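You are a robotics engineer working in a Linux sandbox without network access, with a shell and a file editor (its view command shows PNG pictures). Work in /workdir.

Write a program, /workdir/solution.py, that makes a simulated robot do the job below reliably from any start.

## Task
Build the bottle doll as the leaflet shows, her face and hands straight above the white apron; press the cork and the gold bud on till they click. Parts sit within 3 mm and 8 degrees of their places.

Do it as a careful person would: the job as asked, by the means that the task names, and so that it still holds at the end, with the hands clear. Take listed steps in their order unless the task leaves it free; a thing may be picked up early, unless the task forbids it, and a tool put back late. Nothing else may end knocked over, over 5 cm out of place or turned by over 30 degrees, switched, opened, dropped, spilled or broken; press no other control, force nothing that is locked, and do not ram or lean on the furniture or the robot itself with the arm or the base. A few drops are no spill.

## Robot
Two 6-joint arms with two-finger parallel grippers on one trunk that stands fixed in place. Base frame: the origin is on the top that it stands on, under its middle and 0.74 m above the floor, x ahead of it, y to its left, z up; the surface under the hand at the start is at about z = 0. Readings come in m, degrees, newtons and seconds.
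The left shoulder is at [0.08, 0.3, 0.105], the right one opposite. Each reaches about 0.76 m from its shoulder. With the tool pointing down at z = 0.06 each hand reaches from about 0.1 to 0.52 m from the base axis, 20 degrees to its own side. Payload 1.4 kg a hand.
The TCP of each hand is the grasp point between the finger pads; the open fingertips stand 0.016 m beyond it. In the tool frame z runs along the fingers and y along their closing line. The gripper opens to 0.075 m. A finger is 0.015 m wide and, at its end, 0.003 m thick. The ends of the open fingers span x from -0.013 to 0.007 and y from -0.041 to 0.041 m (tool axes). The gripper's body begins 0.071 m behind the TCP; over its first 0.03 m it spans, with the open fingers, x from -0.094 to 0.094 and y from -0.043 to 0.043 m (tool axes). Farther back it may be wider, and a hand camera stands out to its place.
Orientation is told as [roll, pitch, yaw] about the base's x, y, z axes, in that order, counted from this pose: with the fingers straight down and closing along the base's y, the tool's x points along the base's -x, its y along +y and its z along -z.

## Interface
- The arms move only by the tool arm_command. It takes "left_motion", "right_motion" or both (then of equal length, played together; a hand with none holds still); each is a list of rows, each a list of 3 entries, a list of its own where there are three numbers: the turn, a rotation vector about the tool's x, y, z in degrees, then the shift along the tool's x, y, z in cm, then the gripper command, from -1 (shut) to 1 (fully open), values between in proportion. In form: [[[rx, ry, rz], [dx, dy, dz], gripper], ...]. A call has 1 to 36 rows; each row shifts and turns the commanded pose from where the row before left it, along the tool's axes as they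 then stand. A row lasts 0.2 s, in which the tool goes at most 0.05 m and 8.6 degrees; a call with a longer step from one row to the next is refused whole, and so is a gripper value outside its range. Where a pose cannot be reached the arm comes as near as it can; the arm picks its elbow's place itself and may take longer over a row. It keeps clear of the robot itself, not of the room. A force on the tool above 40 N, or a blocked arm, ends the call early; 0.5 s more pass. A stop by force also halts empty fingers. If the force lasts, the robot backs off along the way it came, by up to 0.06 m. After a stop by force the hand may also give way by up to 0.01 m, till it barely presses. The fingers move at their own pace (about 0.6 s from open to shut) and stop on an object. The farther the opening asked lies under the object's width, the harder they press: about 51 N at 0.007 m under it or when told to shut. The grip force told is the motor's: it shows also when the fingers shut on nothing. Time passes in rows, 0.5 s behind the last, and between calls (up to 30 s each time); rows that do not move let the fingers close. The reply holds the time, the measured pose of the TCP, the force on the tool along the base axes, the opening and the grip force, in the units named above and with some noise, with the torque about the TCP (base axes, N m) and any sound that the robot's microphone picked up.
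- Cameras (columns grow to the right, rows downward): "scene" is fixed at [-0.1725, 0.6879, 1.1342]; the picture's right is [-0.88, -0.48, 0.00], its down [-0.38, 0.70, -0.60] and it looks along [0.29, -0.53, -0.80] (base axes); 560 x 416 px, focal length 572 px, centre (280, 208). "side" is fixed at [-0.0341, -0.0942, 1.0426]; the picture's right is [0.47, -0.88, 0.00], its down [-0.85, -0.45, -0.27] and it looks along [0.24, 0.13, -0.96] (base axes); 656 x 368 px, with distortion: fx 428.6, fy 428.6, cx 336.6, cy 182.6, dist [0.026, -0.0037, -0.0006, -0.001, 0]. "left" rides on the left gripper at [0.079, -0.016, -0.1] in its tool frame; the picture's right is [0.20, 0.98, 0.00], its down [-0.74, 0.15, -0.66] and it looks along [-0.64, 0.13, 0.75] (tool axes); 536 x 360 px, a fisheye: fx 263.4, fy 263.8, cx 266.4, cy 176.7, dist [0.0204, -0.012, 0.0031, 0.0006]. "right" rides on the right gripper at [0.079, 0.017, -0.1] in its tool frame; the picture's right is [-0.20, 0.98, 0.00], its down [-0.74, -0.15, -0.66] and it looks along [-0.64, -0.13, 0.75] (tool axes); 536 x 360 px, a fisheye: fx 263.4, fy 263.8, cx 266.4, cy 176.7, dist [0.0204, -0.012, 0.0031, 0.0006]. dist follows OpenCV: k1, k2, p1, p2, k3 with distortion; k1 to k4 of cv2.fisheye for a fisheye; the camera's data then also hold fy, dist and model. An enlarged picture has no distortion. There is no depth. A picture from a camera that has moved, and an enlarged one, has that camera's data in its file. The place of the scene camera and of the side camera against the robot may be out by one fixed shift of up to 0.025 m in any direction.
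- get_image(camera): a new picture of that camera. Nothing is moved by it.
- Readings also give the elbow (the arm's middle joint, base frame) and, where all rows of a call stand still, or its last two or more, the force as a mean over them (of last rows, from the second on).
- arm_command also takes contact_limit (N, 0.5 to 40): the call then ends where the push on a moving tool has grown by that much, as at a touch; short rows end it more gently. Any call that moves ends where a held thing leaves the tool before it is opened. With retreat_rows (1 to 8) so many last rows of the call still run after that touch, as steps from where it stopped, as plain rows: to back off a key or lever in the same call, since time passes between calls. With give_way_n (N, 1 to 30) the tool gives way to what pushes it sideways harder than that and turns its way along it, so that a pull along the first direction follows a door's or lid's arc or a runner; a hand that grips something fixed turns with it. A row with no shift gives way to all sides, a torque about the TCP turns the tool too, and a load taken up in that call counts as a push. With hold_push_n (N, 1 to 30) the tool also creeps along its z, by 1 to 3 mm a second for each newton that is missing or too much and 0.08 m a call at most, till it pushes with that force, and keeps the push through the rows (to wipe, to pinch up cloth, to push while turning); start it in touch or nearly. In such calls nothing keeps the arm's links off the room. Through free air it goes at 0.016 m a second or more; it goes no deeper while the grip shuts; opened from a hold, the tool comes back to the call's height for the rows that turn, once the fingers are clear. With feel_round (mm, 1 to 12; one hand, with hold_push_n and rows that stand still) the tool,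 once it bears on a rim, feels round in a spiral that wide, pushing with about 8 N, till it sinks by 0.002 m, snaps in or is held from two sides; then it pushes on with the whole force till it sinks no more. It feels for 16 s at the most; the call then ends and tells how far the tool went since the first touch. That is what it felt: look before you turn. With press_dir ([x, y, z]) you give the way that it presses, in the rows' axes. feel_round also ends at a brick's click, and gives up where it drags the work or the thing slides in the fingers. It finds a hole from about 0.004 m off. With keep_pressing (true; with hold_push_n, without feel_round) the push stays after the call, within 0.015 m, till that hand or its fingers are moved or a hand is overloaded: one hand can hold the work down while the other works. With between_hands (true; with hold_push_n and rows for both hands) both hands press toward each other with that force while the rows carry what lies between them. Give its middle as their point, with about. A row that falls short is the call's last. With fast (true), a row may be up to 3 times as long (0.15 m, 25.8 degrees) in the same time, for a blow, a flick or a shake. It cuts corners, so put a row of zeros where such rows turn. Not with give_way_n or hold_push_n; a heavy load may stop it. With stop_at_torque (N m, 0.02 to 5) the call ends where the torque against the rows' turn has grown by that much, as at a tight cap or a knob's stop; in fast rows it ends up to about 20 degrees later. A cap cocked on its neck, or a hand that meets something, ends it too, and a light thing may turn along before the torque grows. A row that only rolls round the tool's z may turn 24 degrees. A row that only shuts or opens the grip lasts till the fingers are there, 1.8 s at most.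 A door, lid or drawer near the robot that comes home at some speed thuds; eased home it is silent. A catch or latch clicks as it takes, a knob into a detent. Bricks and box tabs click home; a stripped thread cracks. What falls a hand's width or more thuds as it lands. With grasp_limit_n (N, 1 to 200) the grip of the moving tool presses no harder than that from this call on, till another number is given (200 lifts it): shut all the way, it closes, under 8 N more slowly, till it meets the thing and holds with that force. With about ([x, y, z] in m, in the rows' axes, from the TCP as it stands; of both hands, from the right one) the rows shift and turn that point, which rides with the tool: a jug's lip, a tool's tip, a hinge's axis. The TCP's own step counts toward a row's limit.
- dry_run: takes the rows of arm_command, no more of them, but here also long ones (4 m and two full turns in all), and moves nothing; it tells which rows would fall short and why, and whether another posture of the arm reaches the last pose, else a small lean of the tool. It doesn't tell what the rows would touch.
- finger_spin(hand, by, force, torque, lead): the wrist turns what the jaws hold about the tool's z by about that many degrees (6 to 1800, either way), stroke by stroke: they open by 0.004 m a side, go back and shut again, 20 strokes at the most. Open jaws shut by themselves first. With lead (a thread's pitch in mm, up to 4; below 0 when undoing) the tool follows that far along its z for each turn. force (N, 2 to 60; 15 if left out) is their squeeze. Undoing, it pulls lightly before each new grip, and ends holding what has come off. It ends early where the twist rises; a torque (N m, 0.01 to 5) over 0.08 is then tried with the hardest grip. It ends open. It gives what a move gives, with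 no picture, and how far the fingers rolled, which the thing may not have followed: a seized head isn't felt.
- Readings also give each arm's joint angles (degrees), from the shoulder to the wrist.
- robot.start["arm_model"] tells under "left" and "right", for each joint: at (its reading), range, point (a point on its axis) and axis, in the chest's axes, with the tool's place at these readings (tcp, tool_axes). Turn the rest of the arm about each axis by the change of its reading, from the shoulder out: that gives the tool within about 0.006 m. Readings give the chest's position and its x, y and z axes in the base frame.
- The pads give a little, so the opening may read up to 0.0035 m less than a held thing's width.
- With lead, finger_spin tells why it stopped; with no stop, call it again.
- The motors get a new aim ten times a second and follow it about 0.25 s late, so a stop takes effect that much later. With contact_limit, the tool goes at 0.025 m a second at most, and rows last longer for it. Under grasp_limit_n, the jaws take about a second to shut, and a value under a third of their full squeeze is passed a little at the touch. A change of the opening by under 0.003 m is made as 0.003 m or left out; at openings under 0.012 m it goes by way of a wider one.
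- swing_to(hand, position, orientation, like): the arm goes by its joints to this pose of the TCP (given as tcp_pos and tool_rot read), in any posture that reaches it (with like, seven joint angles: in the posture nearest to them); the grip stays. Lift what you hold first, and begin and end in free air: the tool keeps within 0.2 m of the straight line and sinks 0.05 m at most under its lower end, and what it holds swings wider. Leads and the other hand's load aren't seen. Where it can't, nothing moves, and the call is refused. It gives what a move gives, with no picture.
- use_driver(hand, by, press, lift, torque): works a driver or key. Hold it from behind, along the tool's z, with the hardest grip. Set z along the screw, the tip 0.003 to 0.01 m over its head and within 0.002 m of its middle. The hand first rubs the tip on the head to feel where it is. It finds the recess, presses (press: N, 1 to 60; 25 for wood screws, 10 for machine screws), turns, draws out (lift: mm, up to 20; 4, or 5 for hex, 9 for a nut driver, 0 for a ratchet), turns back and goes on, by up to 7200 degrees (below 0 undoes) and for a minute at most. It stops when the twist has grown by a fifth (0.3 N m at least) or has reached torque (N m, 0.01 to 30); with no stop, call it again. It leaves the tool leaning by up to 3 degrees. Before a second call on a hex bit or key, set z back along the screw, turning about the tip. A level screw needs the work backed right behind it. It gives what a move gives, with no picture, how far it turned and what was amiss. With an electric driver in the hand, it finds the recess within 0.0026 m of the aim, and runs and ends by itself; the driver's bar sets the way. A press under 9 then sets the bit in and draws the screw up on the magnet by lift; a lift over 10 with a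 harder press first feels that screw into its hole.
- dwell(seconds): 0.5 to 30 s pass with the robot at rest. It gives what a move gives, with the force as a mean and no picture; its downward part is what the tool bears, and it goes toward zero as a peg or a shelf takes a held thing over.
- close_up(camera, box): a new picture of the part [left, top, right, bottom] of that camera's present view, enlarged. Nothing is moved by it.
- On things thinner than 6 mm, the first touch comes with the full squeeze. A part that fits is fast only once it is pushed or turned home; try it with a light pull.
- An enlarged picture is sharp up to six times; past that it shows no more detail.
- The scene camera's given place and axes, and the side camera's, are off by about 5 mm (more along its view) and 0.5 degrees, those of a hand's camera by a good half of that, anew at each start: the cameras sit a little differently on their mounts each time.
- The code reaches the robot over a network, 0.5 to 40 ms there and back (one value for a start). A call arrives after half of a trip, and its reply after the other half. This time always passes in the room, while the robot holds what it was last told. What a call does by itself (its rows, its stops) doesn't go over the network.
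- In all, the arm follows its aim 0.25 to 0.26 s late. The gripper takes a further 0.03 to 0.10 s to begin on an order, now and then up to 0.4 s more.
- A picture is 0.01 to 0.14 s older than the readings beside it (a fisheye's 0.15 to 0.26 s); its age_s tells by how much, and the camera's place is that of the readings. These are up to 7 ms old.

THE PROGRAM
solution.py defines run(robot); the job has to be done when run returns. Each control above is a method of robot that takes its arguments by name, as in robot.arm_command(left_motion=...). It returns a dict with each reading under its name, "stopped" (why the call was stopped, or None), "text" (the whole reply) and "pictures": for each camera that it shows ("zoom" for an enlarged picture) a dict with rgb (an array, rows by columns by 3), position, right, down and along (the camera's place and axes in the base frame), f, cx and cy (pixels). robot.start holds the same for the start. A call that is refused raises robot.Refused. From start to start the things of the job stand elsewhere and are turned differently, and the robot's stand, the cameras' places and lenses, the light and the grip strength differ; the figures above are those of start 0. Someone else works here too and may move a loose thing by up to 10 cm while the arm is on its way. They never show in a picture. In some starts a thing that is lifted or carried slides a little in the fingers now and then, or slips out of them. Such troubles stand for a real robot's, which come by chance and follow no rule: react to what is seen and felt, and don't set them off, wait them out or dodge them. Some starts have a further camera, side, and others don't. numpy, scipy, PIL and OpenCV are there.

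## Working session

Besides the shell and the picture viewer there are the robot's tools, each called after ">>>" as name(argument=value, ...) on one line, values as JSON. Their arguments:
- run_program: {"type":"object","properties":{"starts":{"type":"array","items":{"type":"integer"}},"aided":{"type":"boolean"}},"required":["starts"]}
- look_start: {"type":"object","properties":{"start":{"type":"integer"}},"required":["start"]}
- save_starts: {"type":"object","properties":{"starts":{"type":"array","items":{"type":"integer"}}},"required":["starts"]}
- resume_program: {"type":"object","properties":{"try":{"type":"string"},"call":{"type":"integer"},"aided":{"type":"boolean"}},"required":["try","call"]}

Start 0 reads:
t: 0.0
left_tcp_pos: [0.3972, 0.2967, 0.1016]
left_tool_rot: [-0.2, 1.3, 0.1]
left_contact_force: [0.1, 0.5, -0.1]
left_ft_torque: [0.01, 0.0, -0.01]
left_finger_gap: 0.0751
left_gripper_force: 0.1
left_joint angles: [0.4, 25.7, 0.0, 78.6, 77.0, 89.8, 0.4]
left_elbow: [0.194, 0.2991, 0.3429]
right_tcp_pos: [0.3977, -0.2967, 0.1182]
right_tool_rot: [0.2, 2.0, -0.1]
right_contact_force: [-0.2, 0.7, -0.8]
right_ft_torque: [0.01, -0.01, 0.0]
right_finger_gap: 0.0751
right_gripper_force: 0.2
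right_joint angles: [0.4, 26.6, 0.0, 73.6, 81.8, 89.8, 0.5]
right_elbow: [0.1979, -0.2989, 0.3411]
chest position: [-0.0, -0.0001, 0.1051]
chest axes: [[1.0, 0.0, 0.0], [0.0, 1.0, 0.0], [0.0, 0.0, 1.0]]
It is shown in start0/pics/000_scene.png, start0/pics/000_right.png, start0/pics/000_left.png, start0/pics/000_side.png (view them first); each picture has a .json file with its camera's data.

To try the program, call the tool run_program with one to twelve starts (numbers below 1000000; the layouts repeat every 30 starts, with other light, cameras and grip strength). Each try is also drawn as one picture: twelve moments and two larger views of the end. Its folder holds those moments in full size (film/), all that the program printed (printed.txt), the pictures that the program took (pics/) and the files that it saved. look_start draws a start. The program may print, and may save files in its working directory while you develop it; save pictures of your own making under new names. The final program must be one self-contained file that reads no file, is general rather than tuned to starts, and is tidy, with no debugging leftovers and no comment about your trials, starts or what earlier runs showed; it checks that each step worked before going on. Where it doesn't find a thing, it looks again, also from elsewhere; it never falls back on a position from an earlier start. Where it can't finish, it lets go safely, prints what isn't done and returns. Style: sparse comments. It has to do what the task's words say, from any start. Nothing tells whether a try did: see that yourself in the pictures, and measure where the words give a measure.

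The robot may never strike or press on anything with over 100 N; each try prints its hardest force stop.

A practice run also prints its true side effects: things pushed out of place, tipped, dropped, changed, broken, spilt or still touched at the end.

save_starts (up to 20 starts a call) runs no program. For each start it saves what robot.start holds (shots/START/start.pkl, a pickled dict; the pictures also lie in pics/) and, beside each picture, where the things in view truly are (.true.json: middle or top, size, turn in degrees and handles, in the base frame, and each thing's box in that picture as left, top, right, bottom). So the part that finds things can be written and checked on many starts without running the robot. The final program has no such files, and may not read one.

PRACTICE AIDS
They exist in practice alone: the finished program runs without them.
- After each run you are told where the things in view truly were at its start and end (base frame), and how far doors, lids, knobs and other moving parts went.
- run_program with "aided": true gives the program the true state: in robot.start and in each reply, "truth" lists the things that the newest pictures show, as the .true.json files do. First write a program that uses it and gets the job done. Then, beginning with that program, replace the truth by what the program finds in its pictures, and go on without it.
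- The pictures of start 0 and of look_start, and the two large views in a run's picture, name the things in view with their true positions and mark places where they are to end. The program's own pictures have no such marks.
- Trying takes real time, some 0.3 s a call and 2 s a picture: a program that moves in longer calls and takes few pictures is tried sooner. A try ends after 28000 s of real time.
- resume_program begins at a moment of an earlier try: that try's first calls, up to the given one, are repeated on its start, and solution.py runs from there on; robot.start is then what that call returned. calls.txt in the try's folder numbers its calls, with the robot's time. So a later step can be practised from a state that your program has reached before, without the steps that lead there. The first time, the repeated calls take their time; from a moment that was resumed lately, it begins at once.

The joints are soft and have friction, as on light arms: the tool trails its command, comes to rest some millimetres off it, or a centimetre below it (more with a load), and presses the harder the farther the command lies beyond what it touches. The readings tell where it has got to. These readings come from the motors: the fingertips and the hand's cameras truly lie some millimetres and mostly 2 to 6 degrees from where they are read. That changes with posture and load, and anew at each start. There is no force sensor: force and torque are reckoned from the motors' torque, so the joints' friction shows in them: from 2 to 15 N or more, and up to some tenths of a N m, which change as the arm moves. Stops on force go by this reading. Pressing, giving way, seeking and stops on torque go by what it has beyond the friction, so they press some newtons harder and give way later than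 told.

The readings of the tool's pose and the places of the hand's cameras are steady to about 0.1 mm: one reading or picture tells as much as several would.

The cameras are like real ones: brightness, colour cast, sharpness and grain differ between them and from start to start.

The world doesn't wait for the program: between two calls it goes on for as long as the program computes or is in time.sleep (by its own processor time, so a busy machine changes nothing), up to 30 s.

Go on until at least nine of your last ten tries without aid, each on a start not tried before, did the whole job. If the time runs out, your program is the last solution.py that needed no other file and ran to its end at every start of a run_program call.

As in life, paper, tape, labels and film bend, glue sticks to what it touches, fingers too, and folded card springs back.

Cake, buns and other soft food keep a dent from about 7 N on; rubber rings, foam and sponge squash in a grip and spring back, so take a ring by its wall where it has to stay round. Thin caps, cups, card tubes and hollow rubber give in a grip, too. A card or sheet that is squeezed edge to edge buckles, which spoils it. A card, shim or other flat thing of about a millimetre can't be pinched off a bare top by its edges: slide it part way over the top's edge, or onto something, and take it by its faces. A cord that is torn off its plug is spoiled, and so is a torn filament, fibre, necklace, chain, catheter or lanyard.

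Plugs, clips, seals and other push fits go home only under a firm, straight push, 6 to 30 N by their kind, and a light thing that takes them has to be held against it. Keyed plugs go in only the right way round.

```bash
cd /workdir; ls -laR . | head -60; cat start0/pics/*.json
```

```text
.:
total 16
drwxr-xr-x  4 agent agent 4096 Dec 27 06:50 .
drwxr-xr-x 22 root  root  4096 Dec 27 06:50 ..
drwxr-xr-x  2 agent agent 4096 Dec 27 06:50 pics
drwxr-xr-x  3 agent agent 4096 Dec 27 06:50 start0

./pics:
total 8
drwxr-xr-x 2 agent agent 4096 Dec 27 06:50 .
drwxr-xr-x 4 agent agent 4096 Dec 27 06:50 ..

./start0:
total 12
drwxr-xr-x 3 agent agent 4096 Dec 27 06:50 .
drwxr-xr-x 4 agent agent 4096 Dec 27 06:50 ..
drwxr-xr-x 2 agent agent 4096 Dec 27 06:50 pics

./start0/pics:
total 1304
drwxr-xr-x 2 agent agent   4096 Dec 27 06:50 .
drwxr-xr-x 3 agent agent   4096 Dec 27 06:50 ..
-rw-r--r-- 1 agent agent    272 Jan  1  1970 000_left.json
-rw-r--r-- 1 agent agent 284916 Jan  1  1970 000_left.png
-rw-r--r-- 1 agent agent    276 Jan  1  1970 000_right.json
-rw-r--r-- 1 agent agent 219479 Jan  1  1970 000_right.png
-rw-r--r-- 1 agent agent    199 Jan  1  1970 000_scene.json
-rw-r--r-- 1 agent agent 387292 Jan  1  1970 000_scene.png
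-rw-r--r-- 1 agent agent    276 Jan  1  1970 000_side.json
-rw-r--r-- 1 agent agent 410766 Jan  1  1970 000_side.png
{"position": [0.3207, 0.2805, 0.2043], "right": [-0.2031, 0.9791, 0.0004], "down": [0.7532, 0.1561, 0.639], "along": [0.6256, 0.1301, -0.7692], "f": 263.4, "cx": 266.4, "cy": 176.7, "fy": 263.8, "dist": [0.0204, -0.012, 0.0031, 0.0006], "model": "fisheye", "age_s": 0.165}{"position": [0.3229, -0.2814, 0.2206], "right": [0.2062, 0.9785, -0.0047], "down": [0.7605, -0.1572, 0.6301], "along": [0.6158, -0.1334, -0.7766], "f": 263.4, "cx": 266.4, "cy": 176.7, "fy": 263.8, "dist": [0.0204, -0.012, 0.0031, 0.0006], "model": "fisheye", "age_s": 0.216}{"position": [-0.1725, 0.6879, 1.1342], "right": [-0.8768, -0.4809, 0.0], "down": [-0.3829, 0.6981, -0.605], "along": [0.2909, -0.5304, -0.7962], "f": 571.5, "cx": 280.0, "cy": 208.0, "age_s": 0.048}{"position": [-0.0341, -0.0942, 1.0426], "right": [0.4657, -0.8849, 0.0], "down": [-0.8521, -0.4484, -0.27], "along": [0.2389, 0.1257, -0.9629], "f": 428.6, "cx": 336.6, "cy": 182.6, "fy": 428.6, "dist": [0.026, -0.0037, -0.0006, -0.001, 0], "model": "radial", "age_s": 0.037}
```

View /workdir/start0/pics/000_scene.png

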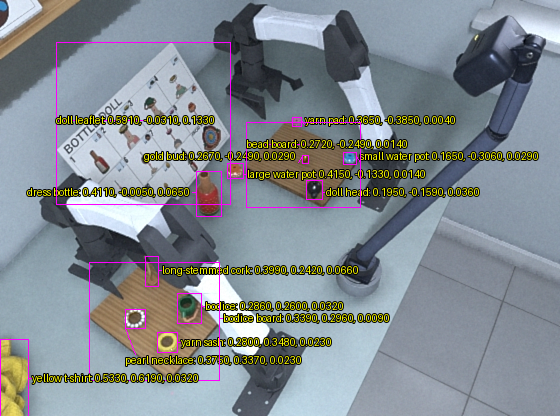

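View /workdir/start0/pics/000_right.png

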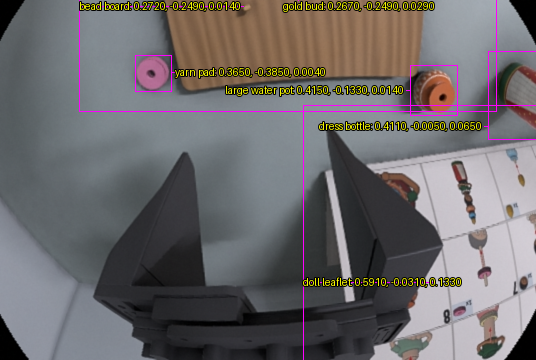

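View /workdir/start0/pics/000_left.png

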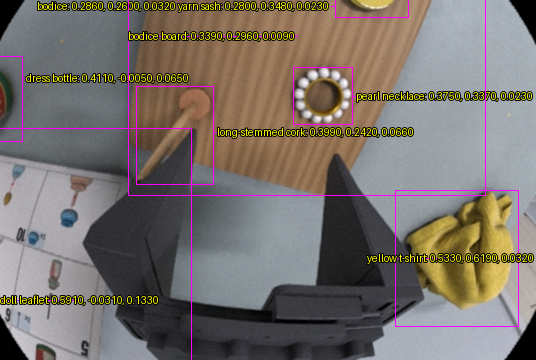

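View /workdir/start0/pics/000_side.png

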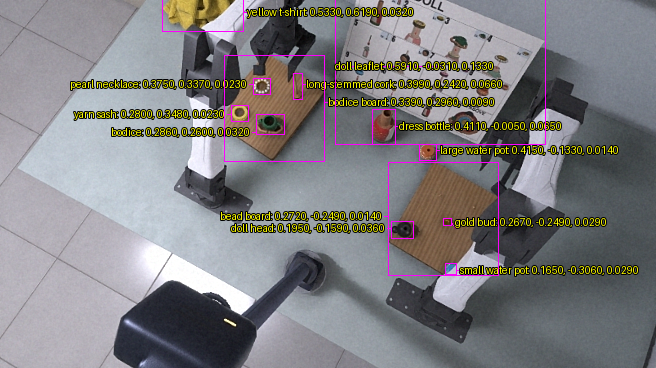

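>>> save_starts(starts=[0,1,2,3,4,5,6,7,8,9,10,11,12,13,14,15,16,17,18,19])

```text
shots/0: start.pkl, pics/000_scene.true.json, pics/000_right.true.json, pics/000_left.true.json, pics/000_side.true.json
shots/1: start.pkl, pics/000_scene.true.json, pics/000_right.true.json, pics/000_left.true.json, pics/000_side.true.json
shots/2: start.pkl, pics/000_scene.true.json, pics/000_right.true.json, pics/000_left.true.json, pics/000_side.true.json
shots/3: start.pkl, pics/000_scene.true.json, pics/000_right.true.json, pics/000_left.true.json, pics/000_side.true.json
shots/4: start.pkl, pics/000_scene.true.json, pics/000_right.true.json, pics/000_left.true.json, pics/000_side.true.json
shots/5: start.pkl, pics/000_scene.true.json, pics/000_right.true.json, pics/000_left.true.json, pics/000_side.true.json
shots/6: start.pkl, pics/000_scene.true.json, pics/000_right.true.json, pics/000_left.true.json, pics/000_side.true.json
shots/7: start.pkl, pics/000_scene.true.json, pics/000_right.true.json, pics/000_left.true.json, pics/000_side.true.json
shots/8: start.pkl, pics/000_scene.true.json, pics/000_right.true.json, pics/000_left.true.json, pics/000_side.true.json
shots/9: start.pkl, pics/000_scene.true.json, pics/000_right.true.json, pics/000_left.true.json, pics/000_side.true.json
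shots/10: start.pkl, pics/000_scene.true.json, pics/000_right.true.json, pics/000_left.true.json, pics/000_side.true.json
shots/11: start.pkl, pics/000_scene.true.json, pics/000_right.true.json, pics/000_left.true.json, pics/000_side.true.json
shots/12: start.pkl, pics/000_scene.true.json, pics/000_right.true.json, pics/000_left.true.json, pics/000_side.true.json
shots/13: start.pkl, pics/000_scene.true.json, pics/000_right.true.json, pics/000_left.true.json, pics/000_side.true.json
shots/14: start.pkl, pics/000_scene.true.json, pics/000_right.true.json, pics/000_left.true.json, pics/000_side.true.json
shots/15: start.pkl, pics/000_scene.true.json, pics/000_right.true.json, pics/000_left.true.json, pics/000_side.true.json
shots/16: start.pkl, pics/000_scene.true.json, pics/000_right.true.json, pics/000_left.true.json, pics/000_side.true.json
shots/17: start.pkl, pics/000_scene.true.json, pics/000_right.true.json, pics/000_left.true.json, pics/000_side.true.json
shots/18: start.pkl, pics/000_scene.true.json, pics/000_right.true.json, pics/000_left.true.json, pics/000_side.true.json
shots/19: start.pkl, pics/000_scene.true.json, pics/000_right.true.json, pics/000_left.true.json, pics/000_side.true.json
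```

```bash
cd /workdir; nproc; free -g; python3 -c "import sys,cv2,scipy,numpy;print(sys.version,cv2.__version__,scipy.__version__,numpy.__version__)"; pip list 2>/dev/null
```

```text
2
               total        used        free      shared  buff/cache   available
Mem:               3           0           3           0           0           3
Swap:              0           0           0
3.13.15 (main, Aug  5 2026, 12:25:43) [GCC 15.3.0] 4.12.0 1.16.1 2.3.5
```

>>> save_starts(starts=[20,21,22,23,24,25,26,27,28,29,30,31,32,33,34,35,36,37,38,39])

```text
shots/20: start.pkl, pics/000_scene.true.json, pics/000_right.true.json, pics/000_left.true.json, pics/000_side.true.json
shots/21: start.pkl, pics/000_scene.true.json, pics/000_right.true.json, pics/000_left.true.json, pics/000_side.true.json
shots/22: start.pkl, pics/000_scene.true.json, pics/000_right.true.json, pics/000_left.true.json, pics/000_side.true.json
shots/23: start.pkl, pics/000_scene.true.json, pics/000_right.true.json, pics/000_left.true.json, pics/000_side.true.json
shots/24: start.pkl, pics/000_scene.true.json, pics/000_right.true.json, pics/000_left.true.json, pics/000_side.true.json
shots/25: start.pkl, pics/000_scene.true.json, pics/000_right.true.json, pics/000_left.true.json, pics/000_side.true.json
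shots/26: start.pkl, pics/000_scene.true.json, pics/000_right.true.json, pics/000_left.true.json, pics/000_side.true.json
shots/27: start.pkl, pics/000_scene.true.json, pics/000_right.true.json, pics/000_left.true.json, pics/000_side.true.json
shots/28: start.pkl, pics/000_scene.true.json, pics/000_right.true.json, pics/000_left.true.json, pics/000_side.true.json
shots/29: start.pkl, pics/000_scene.true.json, pics/000_right.true.json, pics/000_left.true.json, pics/000_side.true.json
shots/30: start.pkl, pics/000_scene.true.json, pics/000_right.true.json, pics/000_left.true.json, pics/000_side.true.json
shots/31: start.pkl, pics/000_scene.true.json, pics/000_right.true.json, pics/000_left.true.json, pics/000_side.true.json
shots/32: start.pkl, pics/000_scene.true.json, pics/000_right.true.json, pics/000_left.true.json, pics/000_side.true.json
shots/33: start.pkl, pics/000_scene.true.json, pics/000_right.true.json, pics/000_left.true.json, pics/000_side.true.json
shots/34: start.pkl, pics/000_scene.true.json, pics/000_right.true.json, pics/000_left.true.json, pics/000_side.true.json
shots/35: start.pkl, pics/000_scene.true.json, pics/000_right.true.json, pics/000_left.true.json, pics/000_side.true.json
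shots/36: start.pkl, pics/000_scene.true.json, pics/000_right.true.json, pics/000_left.true.json, pics/000_side.true.json
shots/37: start.pkl, pics/000_scene.true.json, pics/000_right.true.json, pics/000_left.true.json, pics/000_side.true.json
shots/38: start.pkl, pics/000_scene.true.json, pics/000_right.true.json, pics/000_left.true.json, pics/000_side.true.json
shots/39: start.pkl, pics/000_scene.true.json, pics/000_right.true.json, pics/000_left.true.json, pics/000_side.true.json
```

```bash
cd /workdir; ls shots/0 shots/0/pics; cat shots/0/pics/000_scene.true.json; echo; python3 -c "
import pickle,pprint
s=pickle.load(open('shots/0/start.pkl','rb'))
for k,v in s.items():
    if k=='pictures':
        for c,p in v.items():
            print(c,{a:(b.shape if a=='rgb' else b) for a,b in p.items()})
    else:
        print(k,':',end=' ');pprint.pprint(v,width=200)
"
```

```text
shots/0:
pics
start.pkl

shots/0/pics:
000_left.json
000_left.png
000_left.true.json
000_right.json
000_right.png
000_right.true.json
000_scene.json
000_scene.png
000_scene.true.json
000_side.json
000_side.png
000_side.true.json
{"time_s": 0.0, "things": [{"name": "dress bottle", "centre": [0.411, -0.005, 0.065], "size": [0.056, 0.056, 0.13], "yaw": -15.0, "tilt": 0, "foot_top_z": [0.0, 0.13], "box": [196, 171, 221, 216]}, {"name": "yarn sash", "centre": [0.28, 0.348, 0.023], "size": [0.042, 0.042, 0.01], "yaw": 83.0, "tilt": 0, "foot_top_z": [0.018, 0.029], "box": [157, 332, 177, 352]}, {"name": "bodice", "centre": [0.286, 0.26, 0.032], "size": [0.076, 0.048, 0.029], "yaw": -72.0, "tilt": 0, "foot_top_z": [0.018, 0.047], "box": [177, 293, 201, 323]}, {"name": "pearl necklace", "centre": [0.375, 0.337, 0.023], "size": [0.044, 0.044, 0.009], "yaw": 83.0, "tilt": 0, "foot_top_z": [0.018, 0.027], "box":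 [125, 309, 145, 328]}, {"name": "doll head", "centre": [0.195, -0.159, 0.036], "size": [0.039, 0.051, 0.036], "yaw": 27.0, "tilt": 0, "foot_top_z": [0.018, 0.054], "box": [306, 180, 322, 199]}, {"name": "yarn pad", "centre": [0.365, -0.385, 0.004], "size": [0.029, 0.028, 0.008], "yaw": 71.0, "tilt": 180, "foot_top_z": [0.0, 0.008], "box": [292, 117, 301, 126]}, {"name": "large water pot", "centre": [0.415, -0.133, 0.014], "size": [0.042, 0.04, 0.028], "yaw": -117.0, "tilt": 0, "foot_top_z": [0.0, 0.028], "box": [227, 163, 243, 178]}, {"name": "small water pot", "centre": [0.165, -0.306, 0.029], "size": [0.032, 0.03, 0.022], "yaw": 40.0, "tilt": 0, "foot_top_z": [0.018, 0.04], "box": [343, 152, 356, 164]}, {"name": "long-stemmed cork", "centre": [0.399, 0.242, 0.066], "size": [0.025, 0.025, 0.122], "yaw": 83.0, "tilt": 1, "foot_top_z": [0.005, 0.128], "box": [145, 256, 158, 286]}, {"name": "gold bud", "centre": [0.267, -0.249, 0.029], "size": [0.017, 0.016, 0.022], "yaw": 86.0, "tilt": 0, "foot_top_z": [0.018, 0.04], "box": [302, 155, 308, 163]}, {"name": "bodice board", "centre": [0.339, 0.296, 0.009], "size": [0.2, 0.24, 0.018], "yaw": -97.0, "tilt": 0, "foot_top_z": [0.0, 0.018], "box": [89, 262, 219, 380]}, {"name": "bead board", "centre": [0.272, -0.249, 0.014], "size": [0.2, 0.24, 0.028], "yaw": -94.0, "tilt": 0, "foot_top_z": [0.0, 0.028], "box": [246, 122, 360, 207]}, {"name": "doll leaflet", "centre": [0.591, -0.031, 0.133], "size": [0.42, 0.193, 0.265], "yaw": -89.0, "tilt": 0, "foot_top_z": [0.0, 0.265], "box": [56, 42, 230, 204]}, {"name": "yellow t-shirt", "centre": [0.533, 0.619, 0.032], "corners": [[0.432, 0.67, 0.004], [0.581, 0.501, 0.008], [0.632, 0.575, 0.002], [0.462, 0.719, 0.003]], "top_z": 0.111, "own_corners": [[0.454, 0.615, 0.001], [0.526, 0.623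, 0.001], [0.582, 0.521, 0.001], [0.478, 0.696, 0.001]], "lies_open": 0.21, "neck": [0.617, 0.596, 0.005], "box": [0, 339, 28, 416]}]}
stopped : None
text : ('t: 0.0\n'
 'left_tcp_pos: [0.3972, 0.2967, 0.1016]\n'
 'left_tool_rot: [-0.2, 1.3, 0.1]\n'
 'left_contact_force: [0.1, 0.5, -0.1]\n'
 'left_ft_torque: [0.01, 0.0, -0.01]\n'
 'left_finger_gap: 0.0751\n'
 'left_gripper_force: 0.1\n'
 'left_joint angles: [0.4, 25.7, 0.0, 78.6, 77.0, 89.8, 0.4]\n'
 'left_elbow: [0.194, 0.2991, 0.3429]\n'
 'right_tcp_pos: [0.3977, -0.2967, 0.1182]\n'
 'right_tool_rot: [0.2, 2.0, -0.1]\n'
 'right_contact_force: [-0.2, 0.7, -0.8]\n'
 'right_ft_torque: [0.01, -0.01, 0.0]\n'
 'right_finger_gap: 0.0751\n'
 'right_gripper_force: 0.2\n'
 'right_joint angles: [0.4, 26.6, 0.0, 73.6, 81.8, 89.8, 0.5]\n'
 'right_elbow: [0.1979, -0.2989, 0.3411]\n'
 'chest position: [-0.0, -0.0001, 0.1051]\n'
 'chest axes: [[1.0, 0.0, 0.0], [0.0, 1.0, 0.0], [0.0, 0.0, 1.0]]')
t : 0.0
left_tcp_pos : [0.3972, 0.2967, 0.1016]
left_tool_rot : [-0.2, 1.3, 0.1]
left_contact_force : [0.1, 0.5, -0.1]
left_ft_torque : [0.01, 0.0, -0.01]
left_finger_gap : 0.0751
left_gripper_force : 0.1
left_joint angles : [0.4, 25.7, 0.0, 78.6, 77.0, 89.8, 0.4]
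left_elbow : [0.194, 0.2991, 0.3429]
right_tcp_pos : [0.3977, -0.2967, 0.1182]
right_tool_rot : [0.2, 2.0, -0.1]
right_contact_force : [-0.2, 0.7, -0.8]
right_ft_torque : [0.01, -0.01, 0.0]
right_finger_gap : 0.0751
right_gripper_force : 0.2
right_joint angles : [0.4, 26.6, 0.0, 73.6, 81.8, 89.8, 0.5]
right_elbow : [0.1979, -0.2989, 0.3411]
chest position : [-0.0, -0.0001, 0.1051]
chest axes : [[1.0, 0.0, 0.0], [0.0, 1.0, 0.0], [0.0, 0.0, 1.0]]
scene {'position': array([-0.1725,  0.6879,  1.1342]), 'right': array([-0.8768, -0.4809,  0.    ]), 'down': array([-0.3829,  0.6981, -0.605 ]), 'along': array([ 0.2909, -0.5304, -0.7962]), 'f': 571.5, 'cx': 280.0, 'cy': 208.0, 'age_s': 0.048, 'rgb': (416, 560, 3)}
right {'position': array([ 0.3229, -0.2814,  0.2206]), 'right': array([ 0.2062,  0.9785, -0.0047]), 'down': array([ 0.7605, -0.1572,  0.6301]), 'along': array([ 0.6158, -0.1334, -0.7766]), 'f': 263.4, 'cx': 266.4, 'cy': 176.7, 'fy': 263.8, 'dist': array([ 0.0204, -0.012 ,  0.0031,  0.0006]), 'model': 'fisheye', 'age_s': 0.216, 'rgb': (360, 536, 3)}
left {'position': array([0.3207, 0.2805, 0.2043]), 'right': array([-2.031e-01,  9.791e-01,  4.000e-04]), 'down': array([0.7532, 0.1561, 0.639 ]), 'along': array([ 0.6256,  0.1301, -0.7692]), 'f': 263.4, 'cx': 266.4, 'cy': 176.7, 'fy': 263.8, 'dist': array([ 0.0204, -0.012 ,  0.0031,  0.0006]), 'model': 'fisheye', 'age_s': 0.165, 'rgb': (360, 536, 3)}
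side {'position': array([-0.0341, -0.0942,  1.0426]), 'right': array([ 0.4657, -0.8849,  0.    ]), 'down': array([-0.8521, -0.4484, -0.27  ]), 'along': array([ 0.2389,  0.1257, -0.9629]), 'f': 428.6, 'cx': 336.6, 'cy': 182.6, 'fy': 428.6, 'dist': array([ 0.026 , -0.0037, -0.0006, -0.001 ,  0.    ]), 'model': 'radial', 'age_s': 0.037, 'rgb': (368, 656, 3)}
arm_model : {'left': {'at': [0.39, 25.65, 0.0, 78.6, 77.01, 89.76, 0.44],
          'axis': [[0.0, 0.0, -1.0], [0.0067, 1.0, 0.0], [0.0, 0.0, 0.0], [0.0067, 1.0, 0.0], [0.0067, 1.0, 0.0], [0.9997, -0.0067, -0.0222], [0.0222, 0.004, 0.9997]],
          'point': [[0.06, 0.3, -0.0409], [0.08, 0.2998, 0.0], [0.08, 0.2998, 0.0], [0.1943, 0.2991, 0.238], [0.4465, 0.2974, 0.2358], [0.4844, 0.2971, 0.161], [0.4441, 0.2973, 0.1265]],
          'range': [[-148.0, 173.0], [-88.0, 118.0], [0.0, 0.0], [2.0, 175.0], [-88.0, 88.0], [2.0, 178.0], [-118.0, 118.0]],
          'slides': [False, False, False, False, False, False, False],
          'tcp': [0.3972, 0.2967, -0.0034],
          'tool_axes': [[-0.9998, -0.0009, 0.0222], [-0.001, 1.0, -0.004], [-0.0222, -0.004, -0.9997]]},
 'right': {'at': [0.39, 26.6, 0.0, 73.57, 81.81, 89.82, 0.53],
           'axis': [[0.0, 0.0, 1.0], [-0.0069, 1.0, 0.0], [0.0, 0.0, 0.0], [-0.0069, 1.0, 0.0], [-0.0069, 1.0, 0.0], [-0.9994, -0.0069, 0.0345], [-0.0346, 0.0029, -0.9994]],
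           'point': [[0.06, -0.3, -0.0409], [0.08, -0.2998, 0.0], [0.08, -0.2998, 0.0], [0.1982, -0.299, 0.2361], [0.45, -0.2973, 0.2519], [0.4869, -0.2971, 0.1765], [0.4462, -0.2972, 0.1426]],
           'range': [[-148.0, 173.0], [-88.0, 118.0], [0.0, 0.0], [2.0, 175.0], [-88.0, 88.0], [2.0, 178.0], [-118.0, 118.0]],
           'slides': [False, False, False, False, False, False, False],
           'tcp': [0.3977, -0.2968, 0.0132],
           'tool_axes': [[-0.9994, 0.0024, 0.0346], [0.0025, 1.0, 0.0028], [-0.0346, 0.0029, -0.9994]]}}
```

```bash
cd /workdir; mkdir -p tools; cat > tools/lay.py <<'E'
import json,glob,pickle,numpy as np
for s in range(40):
    th={}
    for f in glob.glob(f'shots/{s}/pics/*.true.json'):
        for t in json.load(open(f))['things']: th[t['name']]=t
    st=pickle.load(open(f'shots/{s}/start.pkl','rb'))
    print('==',s,{k:(v['rgb'].shape[:2],np.round(v['position'],2).tolist(),round(v['f'])) for k,v in st['pictures'].items() if k in('scene','side')},st['left_tcp_pos'],st['right_tcp_pos'])
    if s<30:
      for n,t in th.items():
        print('   ',n,t.get('centre'),t.get('size'),t.get('yaw'),t.get('tilt'),t.get('foot_top_z'))
E
python3 tools/lay.py | head -150
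```

```text
== 0 {'scene': ((416, 560), [-0.17, 0.69, 1.13], 572), 'side': ((368, 656), [-0.03, -0.09, 1.04], 429)} [0.3972, 0.2967, 0.1016] [0.3977, -0.2967, 0.1182]
    dress bottle [0.411, -0.005, 0.065] [0.056, 0.056, 0.13] -15.0 0 [0.0, 0.13]
    yarn sash [0.28, 0.348, 0.023] [0.042, 0.042, 0.01] 83.0 0 [0.018, 0.029]
    bodice [0.286, 0.26, 0.032] [0.076, 0.048, 0.029] -72.0 0 [0.018, 0.047]
    pearl necklace [0.375, 0.337, 0.023] [0.044, 0.044, 0.009] 83.0 0 [0.018, 0.027]
    doll head [0.195, -0.159, 0.036] [0.039, 0.051, 0.036] 27.0 0 [0.018, 0.054]
    yarn pad [0.365, -0.385, 0.004] [0.029, 0.028, 0.008] 71.0 180 [0.0, 0.008]
    large water pot [0.415, -0.133, 0.014] [0.042, 0.04, 0.028] -117.0 0 [0.0, 0.028]
    small water pot [0.165, -0.306, 0.029] [0.032, 0.03, 0.022] 40.0 0 [0.018, 0.04]
    long-stemmed cork [0.399, 0.242, 0.066] [0.025, 0.025, 0.122] 83.0 1 [0.005, 0.128]
    gold bud [0.267, -0.249, 0.029] [0.017, 0.016, 0.022] 86.0 0 [0.018, 0.04]
    bodice board [0.339, 0.296, 0.009] [0.2, 0.24, 0.018] -97.0 0 [0.0, 0.018]
    bead board [0.272, -0.249, 0.014] [0.2, 0.24, 0.028] -94.0 0 [0.0, 0.028]
    doll leaflet [0.591, -0.031, 0.133] [0.42, 0.193, 0.265] -89.0 0 [0.0, 0.265]
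    yellow t-shirt [0.533, 0.619, 0.032] None None None None
== 1 {'scene': ((416, 560), [-0.12, -0.65, 1.12], 572), 'side': ((368, 656), [0.27, 0.14, 1.02], 451)} [0.397, 0.2969, 0.1184] [0.3992, -0.2965, 0.1258]
    dress bottle [0.365, 0.007, 0.065] [0.056, 0.056, 0.13] -156.0 0 [0.0, 0.13]
    yarn sash [0.341, 0.305, 0.023] [0.042, 0.042, 0.01] 86.0 0 [0.018, 0.029]
    bodice [0.351, 0.217, 0.032] [0.076, 0.048, 0.029] -69.0 0 [0.018, 0.047]
    pearl necklace [0.436, 0.298, 0.023] [0.044, 0.044, 0.009] 86.0 0 [0.018, 0.027]
    doll head [0.284, -0.064, 0.017] [0.039, 0.051, 0.036] 156.0 39 [-0.017, 0.05]
    yarn pad [0.247, -0.364, 0.022] [0.029, 0.028, 0.008] 46.0 0 [0.018, 0.026]
    large water pot [0.368, -0.223, 0.032] [0.042, 0.04, 0.028] -164.0 0 [0.018, 0.046]
    small water pot [0.178, -0.369, 0.029] [0.032, 0.03, 0.022] 147.0 0 [0.018, 0.04]
    long-stemmed cork [0.465, 0.206, 0.066] [0.025, 0.025, 0.122] 86.0 0 [0.005, 0.128]
    gold bud [0.27, -0.262, 0.029] [0.017, 0.016, 0.022] 96.0 0 [0.018, 0.04]
    bodice board [0.403, 0.255, 0.009] [0.2, 0.24, 0.018] -94.0 0 [0.0, 0.018]
    bead board [0.275, -0.262, 0.014] [0.2, 0.24, 0.028] -84.0 0 [0.0, 0.028]
    doll leaflet [0.649, 0.075, 0.133] [0.42, 0.193, 0.265] -89.0 0 [0.0, 0.265]
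    yellow t-shirt [0.583, 0.569, 0.032] None None None None
== 2 {'scene': ((416, 560), [-0.04, -0.32, 1.36], 572), 'side': ((368, 656), [0.22, 0.37, 1.36], 503)} [0.3979, 0.2965, 0.1094] [0.3979, -0.2971, 0.1178]
    dress bottle [0.445, -0.004, 0.065] [0.056, 0.056, 0.13] 41.0 0 [0.0, 0.13]
    yarn sash [0.35, 0.228, 0.023] [0.042, 0.042, 0.01] 90.0 0 [0.018, 0.029]
    bodice [0.366, 0.142, 0.032] [0.076, 0.048, 0.029] -65.0 0 [0.018, 0.047]
    pearl necklace [0.445, 0.228, 0.023] [0.044, 0.044, 0.009] 90.0 0 [0.018, 0.027]
    doll head [0.336, -0.3, 0.037] [0.039, 0.051, 0.036] -15.0 4 [0.017, 0.057]
    yarn pad [0.407, -0.38, 0.022] [0.029, 0.028, 0.008] -61.0 0 [0.018, 0.026]
    large water pot [0.533, -0.395, 0.017] [0.042, 0.04, 0.028] 17.0 18 [-0.005, 0.038]
    small water pot [0.54, -0.352, 0.014] [0.032, 0.03, 0.022] -118.0 113 [-0.01, 0.038]
    long-stemmed cork [0.48, 0.138, 0.066] [0.025, 0.025, 0.122] 90.0 0 [0.005, 0.128]
    gold bud [0.392, -0.335, 0.029] [0.017, 0.016, 0.022] 86.0 0 [0.018, 0.04]
    bead board [0.397, -0.335, 0.014] [0.2, 0.24, 0.028] -94.0 0 [0.0, 0.028]
    bodice board [0.415, 0.183, 0.009] [0.2, 0.24, 0.018] -90.0 0 [0.0, 0.018]
    yellow t-shirt [0.583, 0.519, 0.032] None None None None
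    doll leaflet [0.653, -0.05, 0.133] [0.42, 0.193, 0.265] -89.0 0 [0.0, 0.265]
== 3 {'scene': ((416, 560), [-0.38, 0.81, 1.35], 572), 'side': ((368, 656), [0.01, 0.1, 0.97], 405)} [0.394, 0.2966, 0.1112] [0.3976, -0.2966, 0.1184]
    dress bottle [0.406, -0.143, 0.065] [0.056, 0.056, 0.13] 100.0 0 [0.0, 0.13]
    yarn sash [0.259, 0.227, 0.023] [0.042, 0.042, 0.01] 89.0 0 [0.018, 0.029]
    bodice [0.274, 0.14, 0.032] [0.076, 0.048, 0.029] -66.0 0 [0.018, 0.047]
    pearl necklace [0.354, 0.226, 0.023] [0.044, 0.044, 0.009] 89.0 0 [0.018, 0.027]
    doll head [0.312, -0.15, 0.017] [0.039, 0.051, 0.036] -125.0 90 [-0.01, 0.043]
    yarn pad [0.209, -0.274, 0.022] [0.029, 0.028, 0.008] -33.0 0 [0.018, 0.026]
    large water pot [0.272, -0.374, 0.032] [0.042, 0.04, 0.028] -167.0 0 [0.018, 0.046]
    small water pot [0.21, -0.329, 0.029] [0.032, 0.03, 0.022] -168.0 0 [0.018, 0.04]
    long-stemmed cork [0.388, 0.135, 0.066] [0.025, 0.025, 0.122] 89.0 0 [0.005, 0.128]
    gold bud [0.262, -0.319, 0.029] [0.017, 0.016, 0.022] 76.0 0 [0.018, 0.04]
    bodice board [0.323, 0.181, 0.009] [0.2, 0.24, 0.018] -91.0 0 [0.0, 0.018]
    bead board [0.266, -0.32, 0.014] [0.2, 0.24, 0.028] -104.0 0 [0.0, 0.028]
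    doll leaflet [0.601, -0.123, 0.133] [0.42, 0.193, 0.265] -93.0 0 [0.0, 0.265]
    yellow t-shirt [0.533, 0.519, 0.032] None None None None
== 4 {'scene': ((416, 560), [-0.12, -0.7, 1.17], 572), 'side': ((368, 656), [0.51, -0.07, 1.05], 503)} [0.3969, 0.2961, 0.1098] [0.3978, -0.2967, 0.1178]
    dress bottle [0.328, -0.094, 0.065] [0.056, 0.056, 0.13] 134.0 0 [0.0, 0.13]
    yarn sash [0.333, 0.24, 0.023] [0.042, 0.042, 0.01] 90.0 0 [0.018, 0.029]
    bodice [0.35, 0.153, 0.032] [0.076, 0.048, 0.029] -65.0 0 [0.018, 0.047]
    pearl necklace [0.428, 0.241, 0.023] [0.044, 0.044, 0.009] 90.0 0 [0.018, 0.027]
    doll head [0.329, -0.287, 0.036] [0.039, 0.051, 0.036] -160.0 0 [0.018, 0.054]
    yarn pad [0.474, -0.439, 0.004] [0.029, 0.028, 0.008] 174.0 0 [0.0, 0.008]
    large water pot [0.447, -0.313, 0.032] [0.042, 0.04, 0.028] -134.0 0 [0.018, 0.046]
    small water pot [0.367, -0.453, 0.013] [0.032, 0.03, 0.022] 34.0 19 [-0.004, 0.031]
    long-stemmed cork [0.464, 0.151, 0.066] [0.025, 0.025, 0.122] 90.0 0 [0.005, 0.128]
    gold bud [0.34, -0.339, 0.029] [0.017, 0.016, 0.022] 96.0 0 [0.018, 0.04]
    bead board [0.345, -0.338, 0.014] [0.2, 0.24, 0.028] -84.0 0 [0.0, 0.028]
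    bodice board [0.398, 0.195, 0.009] [0.2, 0.24, 0.018] -90.0 0 [0.0, 0.018]
    doll leaflet [0.62, -0.157, 0.133] [0.42, 0.193, 0.265] -81.0 0 [0.0, 0.265]
    yellow t-shirt [0.583, 0.519, 0.032] None None None None
== 5 {'scene': ((416, 560), [-0.11, 0.59, 0.67], 487), 'side': ((368, 656), [0.08, -0.01, 1.01], 483)} [0.3964, 0.2965, 0.1345] [0.3974, -0.2969, 0.1178]
    dress bottle [0.284, -0.019, 0.065] [0.056, 0.056, 0.13] -69.0 0 [0.0, 0.13]
    yarn sash [0.275, 0.336, 0.023] [0.042, 0.042, 0.01] 95.0 0 [0.018, 0.029]
    bodice [0.298, 0.251, 0.032] [0.076, 0.048, 0.029] -60.0 0 [0.018, 0.047]
    pearl necklace [0.369, 0.345, 0.023] [0.044, 0.044, 0.009] 95.0 0 [0.018, 0.027]
    doll head [0.475, -0.145, 0.017] [0.039, 0.051, 0.036] 140.0 93 [-0.011, 0.044]
    yarn pad [0.273, -0.291, 0.022] [0.029, 0.028, 0.008] 3.0 0 [0.018, 0.026]
    large water pot [0.399, -0.286, 0.032] [0.042, 0.04, 0.028] -74.0 0 [0.018, 0.046]
    small water pot [0.288, -0.173, 0.029] [0.032, 0.03, 0.022] -113.0 0 [0.018, 0.04]
    long-stemmed cork [0.412, 0.258, 0.066] [0.025, 0.025, 0.122] 95.0 0 [0.005, 0.128]
    gold bud [0.295, -0.244, 0.029] [0.017, 0.016, 0.022] 116.0 0 [0.018, 0.04]
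    bodice board [0.343, 0.297, 0.009] [0.2, 0.24, 0.018] -85.0 0 [0.0, 0.018]
    bead board [0.299, -0.242, 0.014] [0.2, 0.24, 0.028] -64.0 0 [0.0, 0.028]
    doll leaflet [0.605, 0.042, 0.133] [0.42, 0.193, 0.265] -94.0 0 [0.0, 0.265]
    yellow t-shirt [0.533, 0.619, 0.032] None None None None
== 6 {'scene': ((416, 560), [-0.49, 0.74, 1.35], 572), 'side': ((368, 656), [0.02, 0.12, 0.97], 446)} [0.3964, 0.2966, 0.1098] [0.3973, -0.2962, 0.1181]
    dress bottle [0.274, 0.034, 0.065] [0.056, 0.056, 0.13] 159.0 0 [0.0, 0.13]
    yarn sash [0.279, 0.239, 0.023] [0.042, 0.042, 0.01] 96.0 0 [0.018, 0.029]
    bodice [0.304, 0.154, 0.032] [0.076, 0.048, 0.029] -59.0 0 [0.018, 0.047]
    pearl necklace [0.373, 0.249, 0.023] [0.044, 0.044, 0.009] 96.0 0 [0.018, 0.027]
    doll head [0.491, -0.171, 0.017] [0.039, 0.051, 0.036] 142.0 93 [-0.011, 0.044]
    yarn pad [0.291, -0.369, 0.022] [0.029, 0.028, 0.008] 77.0 0 [0.018, 0.026]
    large water pot [0.201, -0.221, 0.032] [0.042, 0.04, 0.028] 139.0 0 [0.018, 0.046]
    small water pot [0.214, -0.335, 0.029] [0.032, 0.03, 0.022] 84.0 0 [0.018, 0.04]
    long-stemmed cork [0.417, 0.163, 0.066] [0.025, 0.025, 0.122] 96.0 0 [0.005, 0.128]
    gold bud [0.288, -0.289, 0.029] [0.017, 0.016, 0.022] 101.0 0 [0.018, 0.04]
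    bodice board [0.348, 0.201, 0.009] [0.2, 0.24, 0.018] -84.0 0 [0.0, 0.018]
    bead board [0.293, -0.288, 0.014] [0.2, 0.24, 0.028] -79.0 0 [0.0, 0.028]
    yellow t-shirt [0.533, 0.519, 0.032] None None None None
    doll leaflet [0.602, -0.036, 0.133] [0.42, 0.193, 0.265] -88.0 0 [0.0, 0.265]
== 7 {'scene': ((416, 560), [-0.22, -0.41, 0.76], 499), 'side': ((368, 656), [0.09, 0.01, 1.02], 400)} [0.397, 0.2966, 0.11] [0.3971, -0.2966, 0.1185]
    dress bottle [0.345, 0.07, 0.065] [0.056, 0.056, 0.13] 105.0 0 [0.0, 0.13]
    yarn sash [0.31, 0.307, 0.023] [0.042, 0.042, 0.01] 86.0 0 [0.018, 0.029]
    bodice [0.321, 0.219, 0.032] [0.076, 0.048, 0.029] -69.0 0 [0.018, 0.047]
    pearl necklace [0.405, 0.301, 0.023] [0.044, 0.044, 0.009] 86.0 0 [0.018, 0.027]
    doll head [0.288, -0.122, 0.036] [0.039, 0.051, 0.036] 45.0 0 [0.018, 0.054]
    yarn pad [0.247, -0.304, 0.014] [0.029, 0.028, 0.008] 165.0 59 [-0.004, 0.032]
    large water pot [0.169, -0.226, 0.032] [0.042, 0.04, 0.028] 82.0 0 [0.018, 0.046]
    small water pot [0.381, -0.231, 0.029] [0.032, 0.03, 0.022] 84.0 0 [0.018, 0.04]
    long-stemmed cork [0.434, 0.209, 0.066] [0.025, 0.025, 0.122] 86.0 0 [0.005, 0.128]
    gold bud [0.264, -0.198, 0.029] [0.017, 0.016, 0.022] 88.0 0 [0.018, 0.04]
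    bodice board [0.372, 0.258, 0.009] [0.2, 0.24, 0.018] -94.0 0 [0.0, 0.018]
    bead board [0.269, -0.198, 0.014] [0.2, 0.24, 0.028] -92.0 0 [0.0, 0.028]
    yellow t-shirt [0.583, 0.569, 0.032] None None None None
    doll leaflet [0.641, 0.044, 0.133] [0.42, 0.193, 0.265] -94.0 0 [0.0, 0.265]
== 8 {'scene': ((416, 560), [-0.49, 0.99, 1.21], 572), 'side': ((368, 656), [-0.02, -0.04, 1.0], 445)} [0.3988, 0.2966, 0.1093] [0.3969, -0.2966, 0.1183]
    dress bottle [0.41, -0.004, 0.065] [0.056, 0.056, 0.13] 177.0 0 [0.0, 0.13]
    yarn sash [0.326, 0.287, 0.023] [0.042, 0.042, 0.01] 97.0 0 [0.018, 0.029]
    bodice [0.353, 0.203, 0.032] [0.076, 0.048, 0.029] -58.0 0 [0.018, 0.047]
    pearl necklace [0.42, 0.299, 0.023] [0.044, 0.044, 0.009] 97.0 0 [0.018, 0.027]
    doll head [0.231, -0.112, 0.016] [0.039, 0.051, 0.036] 84.0 141 [-0.018, 0.05]
    yarn pad [0.49, -0.273, 0.004] [0.029, 0.028, 0.008] -128.0 180 [0.0, 0.008]
    large water pot [0.437, -0.217, 0.032] [0.042, 0.04, 0.028] -81.0 0 [0.018, 0.046]
    small water pot [0.345, -0.133, 0.011] [0.032, 0.03, 0.022] -134.0 0 [0.0, 0.022]
    long-stemmed cork [0.466, 0.214, 0.066] [0.025, 0.025, 0.122] 97.0 0 [0.005, 0.128]
    gold bud [0.335, -0.25, 0.029] [0.017, 0.016, 0.022] 95.0 0 [0.018, 0.04]
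    bodice board [0.396, 0.251, 0.009] [0.2, 0.24, 0.018] -83.0 0 [0.0, 0.018]
    bead board [0.34, -0.25, 0.014] [0.2, 0.24, 0.028] -85.0 0 [0.0, 0.028]
    yellow t-shirt [0.583, 0.569, 0.032] None None None None
    doll leaflet [0.657, 0.022, 0.133] [0.42, 0.193, 0.265] -88.0 0 [0.0, 0.265]
== 9 {'scene': ((416, 560), [-0.2, -0.87, 1.04], 572), 'side': ((368, 656), [-0.09, 0.43, 0.8], 499)} [0.3962, 0.2968, 0.1101] [0.3969, -0.2967, 0.1184]
    dress bottle [0.402, -0.155, 0.065] [0.056, 0.056, 0.13] -19.0 0 [0.0, 0.13]
    yarn sash [0.286, 0.158, 0.023] [0.042, 0.042, 0.01] 102.0 0 [0.018, 0.029]
    bodice [0.32, 0.076, 0.032] [0.076, 0.048, 0.029] -53.0 0 [0.018, 0.047]
    pearl necklace [0.379, 0.177, 0.023] [0.044, 0.044, 0.009] 102.0 0 [0.018, 0.027]
    doll head [0.437, -0.458, 0.036] [0.039, 0.051, 0.036] -151.0 0 [0.018, 0.054]
    yarn pad [0.345, -0.419, 0.022] [0.029, 0.028, 0.008] 171.0 0 [0.018, 0.026]
    large water pot [0.276, -0.261, 0.019] [0.042, 0.04, 0.028] -173.0 35 [-0.004, 0.041]
    small water pot [0.224, -0.389, 0.029] [0.032, 0.03, 0.022] -8.0 0 [0.018, 0.04]
    long-stemmed cork [0.432, 0.097, 0.066] [0.025, 0.025, 0.122] 102.0 0 [0.005, 0.128]
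    gold bud [0.324, -0.374, 0.029] [0.017, 0.016, 0.022] 100.0 0 [0.018, 0.04]
    bead board [0.329, -0.373, 0.014] [0.2, 0.24, 0.028] -80.0 0 [0.0, 0.028]
    bodice board [0.359, 0.127, 0.009] [0.2, 0.24, 0.018] -78.0 0 [0.0, 0.018]
    yellow t-shirt [0.583, 0.469, 0.032] None None None None
    doll leaflet [0.633, -0.154, 0.133] [0.42, 0.193, 0.265] -85.0 0 [0.0, 0.265]Traceback (most recent call last):
  File "/workdir/tools/lay.py", line 10, in <module>
    print('   ',n,t.get('centre'),t.get('size'),t.get('yaw'),t.get('tilt'),t.get('foot_top_z'))
    ~~~~~^^^^^^^^^^^^^^^^^^^^^^^^^^^^^^^^^^^^^^^^^^^^^^^^^^^^^^^^^^^^^^^^^^^^^^^^^^^^^^^^^^^^^^
BrokenPipeError: [Errno 32] Broken pipe
```

```bash
cd /workdir; cat > solution.py <<'E'
import numpy as np
from PIL import Image
def run(robot):
    for cam,boxes in (('scene',[[50,35,240,210],[50,90,150,190],[120,35,220,135],[130,90,230,190],[70,130,170,215],[180,155,250,225],[110,245,215,360],[280,110,370,205]]),('side',[[330,0,550,145],[335,0,445,85],[440,0,550,85],[335,50,445,135],[430,60,540,145],[220,65,320,145],[360,100,450,170],[380,200,470,280]])):
        for b in boxes:
            r=robot.close_up(camera=cam,box=b)
            p=r['pictures']['zoom']
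            print(cam,b,p['rgb'].shape,{k:v for k,v in p.items() if k!='rgb'})
    print(r['text'])
E
```

```text
(no output)
```

>>> run_program(starts=[0], aided=true)

```text
start 0: the program ran to its end; ended at 0 s after 16 calls; force stops 0; side effects: doll cork is still touched; picture: runs/003_start0/film.png
truly, at the start (base frame, m): dress bottle middle [0.411, -0.005, 0.065], turned -15.0 degrees; yarn sash middle [0.28, 0.348, 0.023], turned 83.0 degrees; bodice middle [0.286, 0.26, 0.032], turned -72.0 degrees; pearl necklace middle [0.375, 0.337, 0.023], turned 83.0 degrees; doll head middle [0.195, -0.159, 0.036], turned 27.0 degrees; yarn pad middle [0.365, -0.385, 0.004], turned 71.0 degrees; large water pot middle [0.415, -0.133, 0.014], turned -117.0 degrees; small water pot middle [0.165, -0.306, 0.029], turned 40.0 degrees; long-stemmed cork middle [0.399, 0.242, 0.066], turned 83.0 degrees; gold bud middle [0.267, -0.249, 0.029], turned 86.0 degrees; bodice board middle [0.339, 0.296, 0.009], turned -97.0 degrees; bead board middle [0.272, -0.249, 0.014], turned -94.0 degrees; doll leaflet middle [0.591, -0.031, 0.133], turned -89.0 degrees; yellow t-shirt middle [0.533, 0.619, 0.032], its own corners (two of the hem, then the upper outer ends) [[0.454, 0.615, 0.001], [0.526, 0.623, 0.001], [0.582, 0.521, 0.001], [0.478, 0.696, 0.001]], the middle of its top edge [0.617, 0.596, 0.005], 21% lying open
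truly, at the end (base frame, m): dress bottle middle [0.411, -0.005, 0.065], turned -15.0 degrees; yarn sash middle [0.28, 0.348, 0.023], turned 83.0 degrees; bodice middle [0.286, 0.26, 0.032], turned -72.0 degrees; pearl necklace middle [0.375, 0.337, 0.023], turned 83.0 degrees; doll head middle [0.195, -0.159, 0.036], turned 27.0 degrees; yarn pad middle [0.365, -0.385, 0.004], turned 71.0 degrees; large water pot middle [0.415, -0.133, 0.014], turned -117.0 degrees; small water pot middle [0.165, -0.306, 0.029], turned 40.0 degrees; long-stemmed cork middle [0.399, 0.242, 0.066], turned 83.0 degrees; gold bud middle [0.267, -0.249, 0.029], turned 86.0 degrees; bodice board middle [0.339, 0.296, 0.009], turned -97.0 degrees; bead board middle [0.272, -0.249, 0.014], turned -94.0 degrees; doll leaflet middle [0.591, -0.031, 0.133], turned -89.0 degrees; yellow t-shirt middle [0.533, 0.619, 0.032], its own corners (two of the hem, then the upper outer ends) [[0.454, 0.615, 0.001], [0.526, 0.623, 0.001], [0.582, 0.521, 0.001], [0.478, 0.696, 0.001]], the middle of its top edge [0.617, 0.596, 0.005], 21% lying open
, 3) {'position': array([-0.1725,  0.6879,  1.1342]), 'right': array([-0.8768, -0.4809,  0.    ]), 'down': array([-0.3829,  0.6981, -0.605 ]), 'along': array([ 0.2909, -0.5304, -0.7962]), 'f': 2502.5, 'cx': 82.9, 'cy': 429.1, 'age_s': 0.025}
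side [330, 0, 550, 145] (373, 656, 3) {'position': array([-0.0341, -0.0942,  1.0426]), 'right': array([ 0.4657, -0.8849,  0.    ]), 'down': array([-0.8521, -0.4484, -0.27  ]), 'along': array([ 0.2389,  0.1257, -0.9629]), 'f': 1107.7, 'cx': 62.0, 'cy': 469.4, 'age_s': 0.034}
side [335, 0, 445, 85] (373, 656, 3) {'position': array([-0.0341, -0.0942,  1.0426]), 'right': array([ 0.4657, -0.8849,  0.    ]), 'down': array([-0.8521, -0.4484, -0.27  ]), 'along': array([ 0.2389,  0.1257, -0.9629]), 'f': 1896.0, 'cx': 92.1, 'cy': 803.5, 'age_s': 0.044}
side [440, 0, 550, 85] (373, 656, 3) {'position': array([-0.0341, -0.0942,  1.0426]), 'right': array([ 0.4657, -0.8849,  0.    ]), 'down': array([-0.8521, -0.4484, -0.27  ]), 'along': array([ 0.2389,  0.1257, -0.9629]), 'f': 1888.7, 'cx': -366.2, 'cy': 799.7, 'age_s': 0.041}
side [335, 50, 445, 135] (373, 656, 3) {'position': array([-0.0341, -0.0942,  1.0426]), 'right': array([ 0.4657, -0.8849,  0.    ]), 'down': array([-0.8521, -0.4484, -0.27  ]), 'along': array([ 0.2389,  0.1257, -0.9629]), 'f': 1886.9, 'cx': 93.2, 'cy': 582.0, 'age_s': 0.037}
side [430, 60, 540, 145] (373, 656, 3) {'position': array([-0.0341, -0.0942,  1.0426]), 'right': array([ 0.4657, -0.8849,  0.    ]), 'down': array([-0.8521, -0.4484, -0.27  ]), 'along': array([ 0.2389,  0.1257, -0.9629]), 'f': 1883.3, 'cx': -321.7, 'cy': 536.9, 'age_s': 0.047}
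side [220, 65, 320, 145] (373, 656, 3) {'position': array([-0.0341, -0.0942,  1.0426]), 'right': array([ 0.4657, -0.8849,  0.    ]), 'down': array([-0.8521, -0.4484, -0.27  ]), 'along': array([ 0.2389,  0.1257, -0.9629]), 'f': 2002.2, 'cx': 638.1, 'cy': 548.0, 'age_s': 0.034}
side [360, 100, 450, 170] (373, 656, 3) {'position': array([-0.0341, -0.0942,  1.0426]), 'right': array([ 0.4657, -0.8849,  0.    ]), 'down': array([-0.8521, -0.4484, -0.27  ]), 'along': array([ 0.2389,  0.1257, -0.9629]), 'f': 2286.2, 'cx': -36.7, 'cy': 440.1, 'age_s': 0.054}
side [380, 200, 470, 280] (373, 656, 3) {'position': array([-0.0341, -0.0942,  1.0426]), 'right': array([ 0.4657, -0.8849,  0.    ]), 'down': array([-0.8521, -0.4484, -0.27  ]), 'along': array([ 0.2389,  0.1257, -0.9629]), 'f': 2000.2, 'cx': -84.0, 'cy': -81.3, 'age_s': 0.031}
4.67 times; it has an f, cx and cy of its own
```

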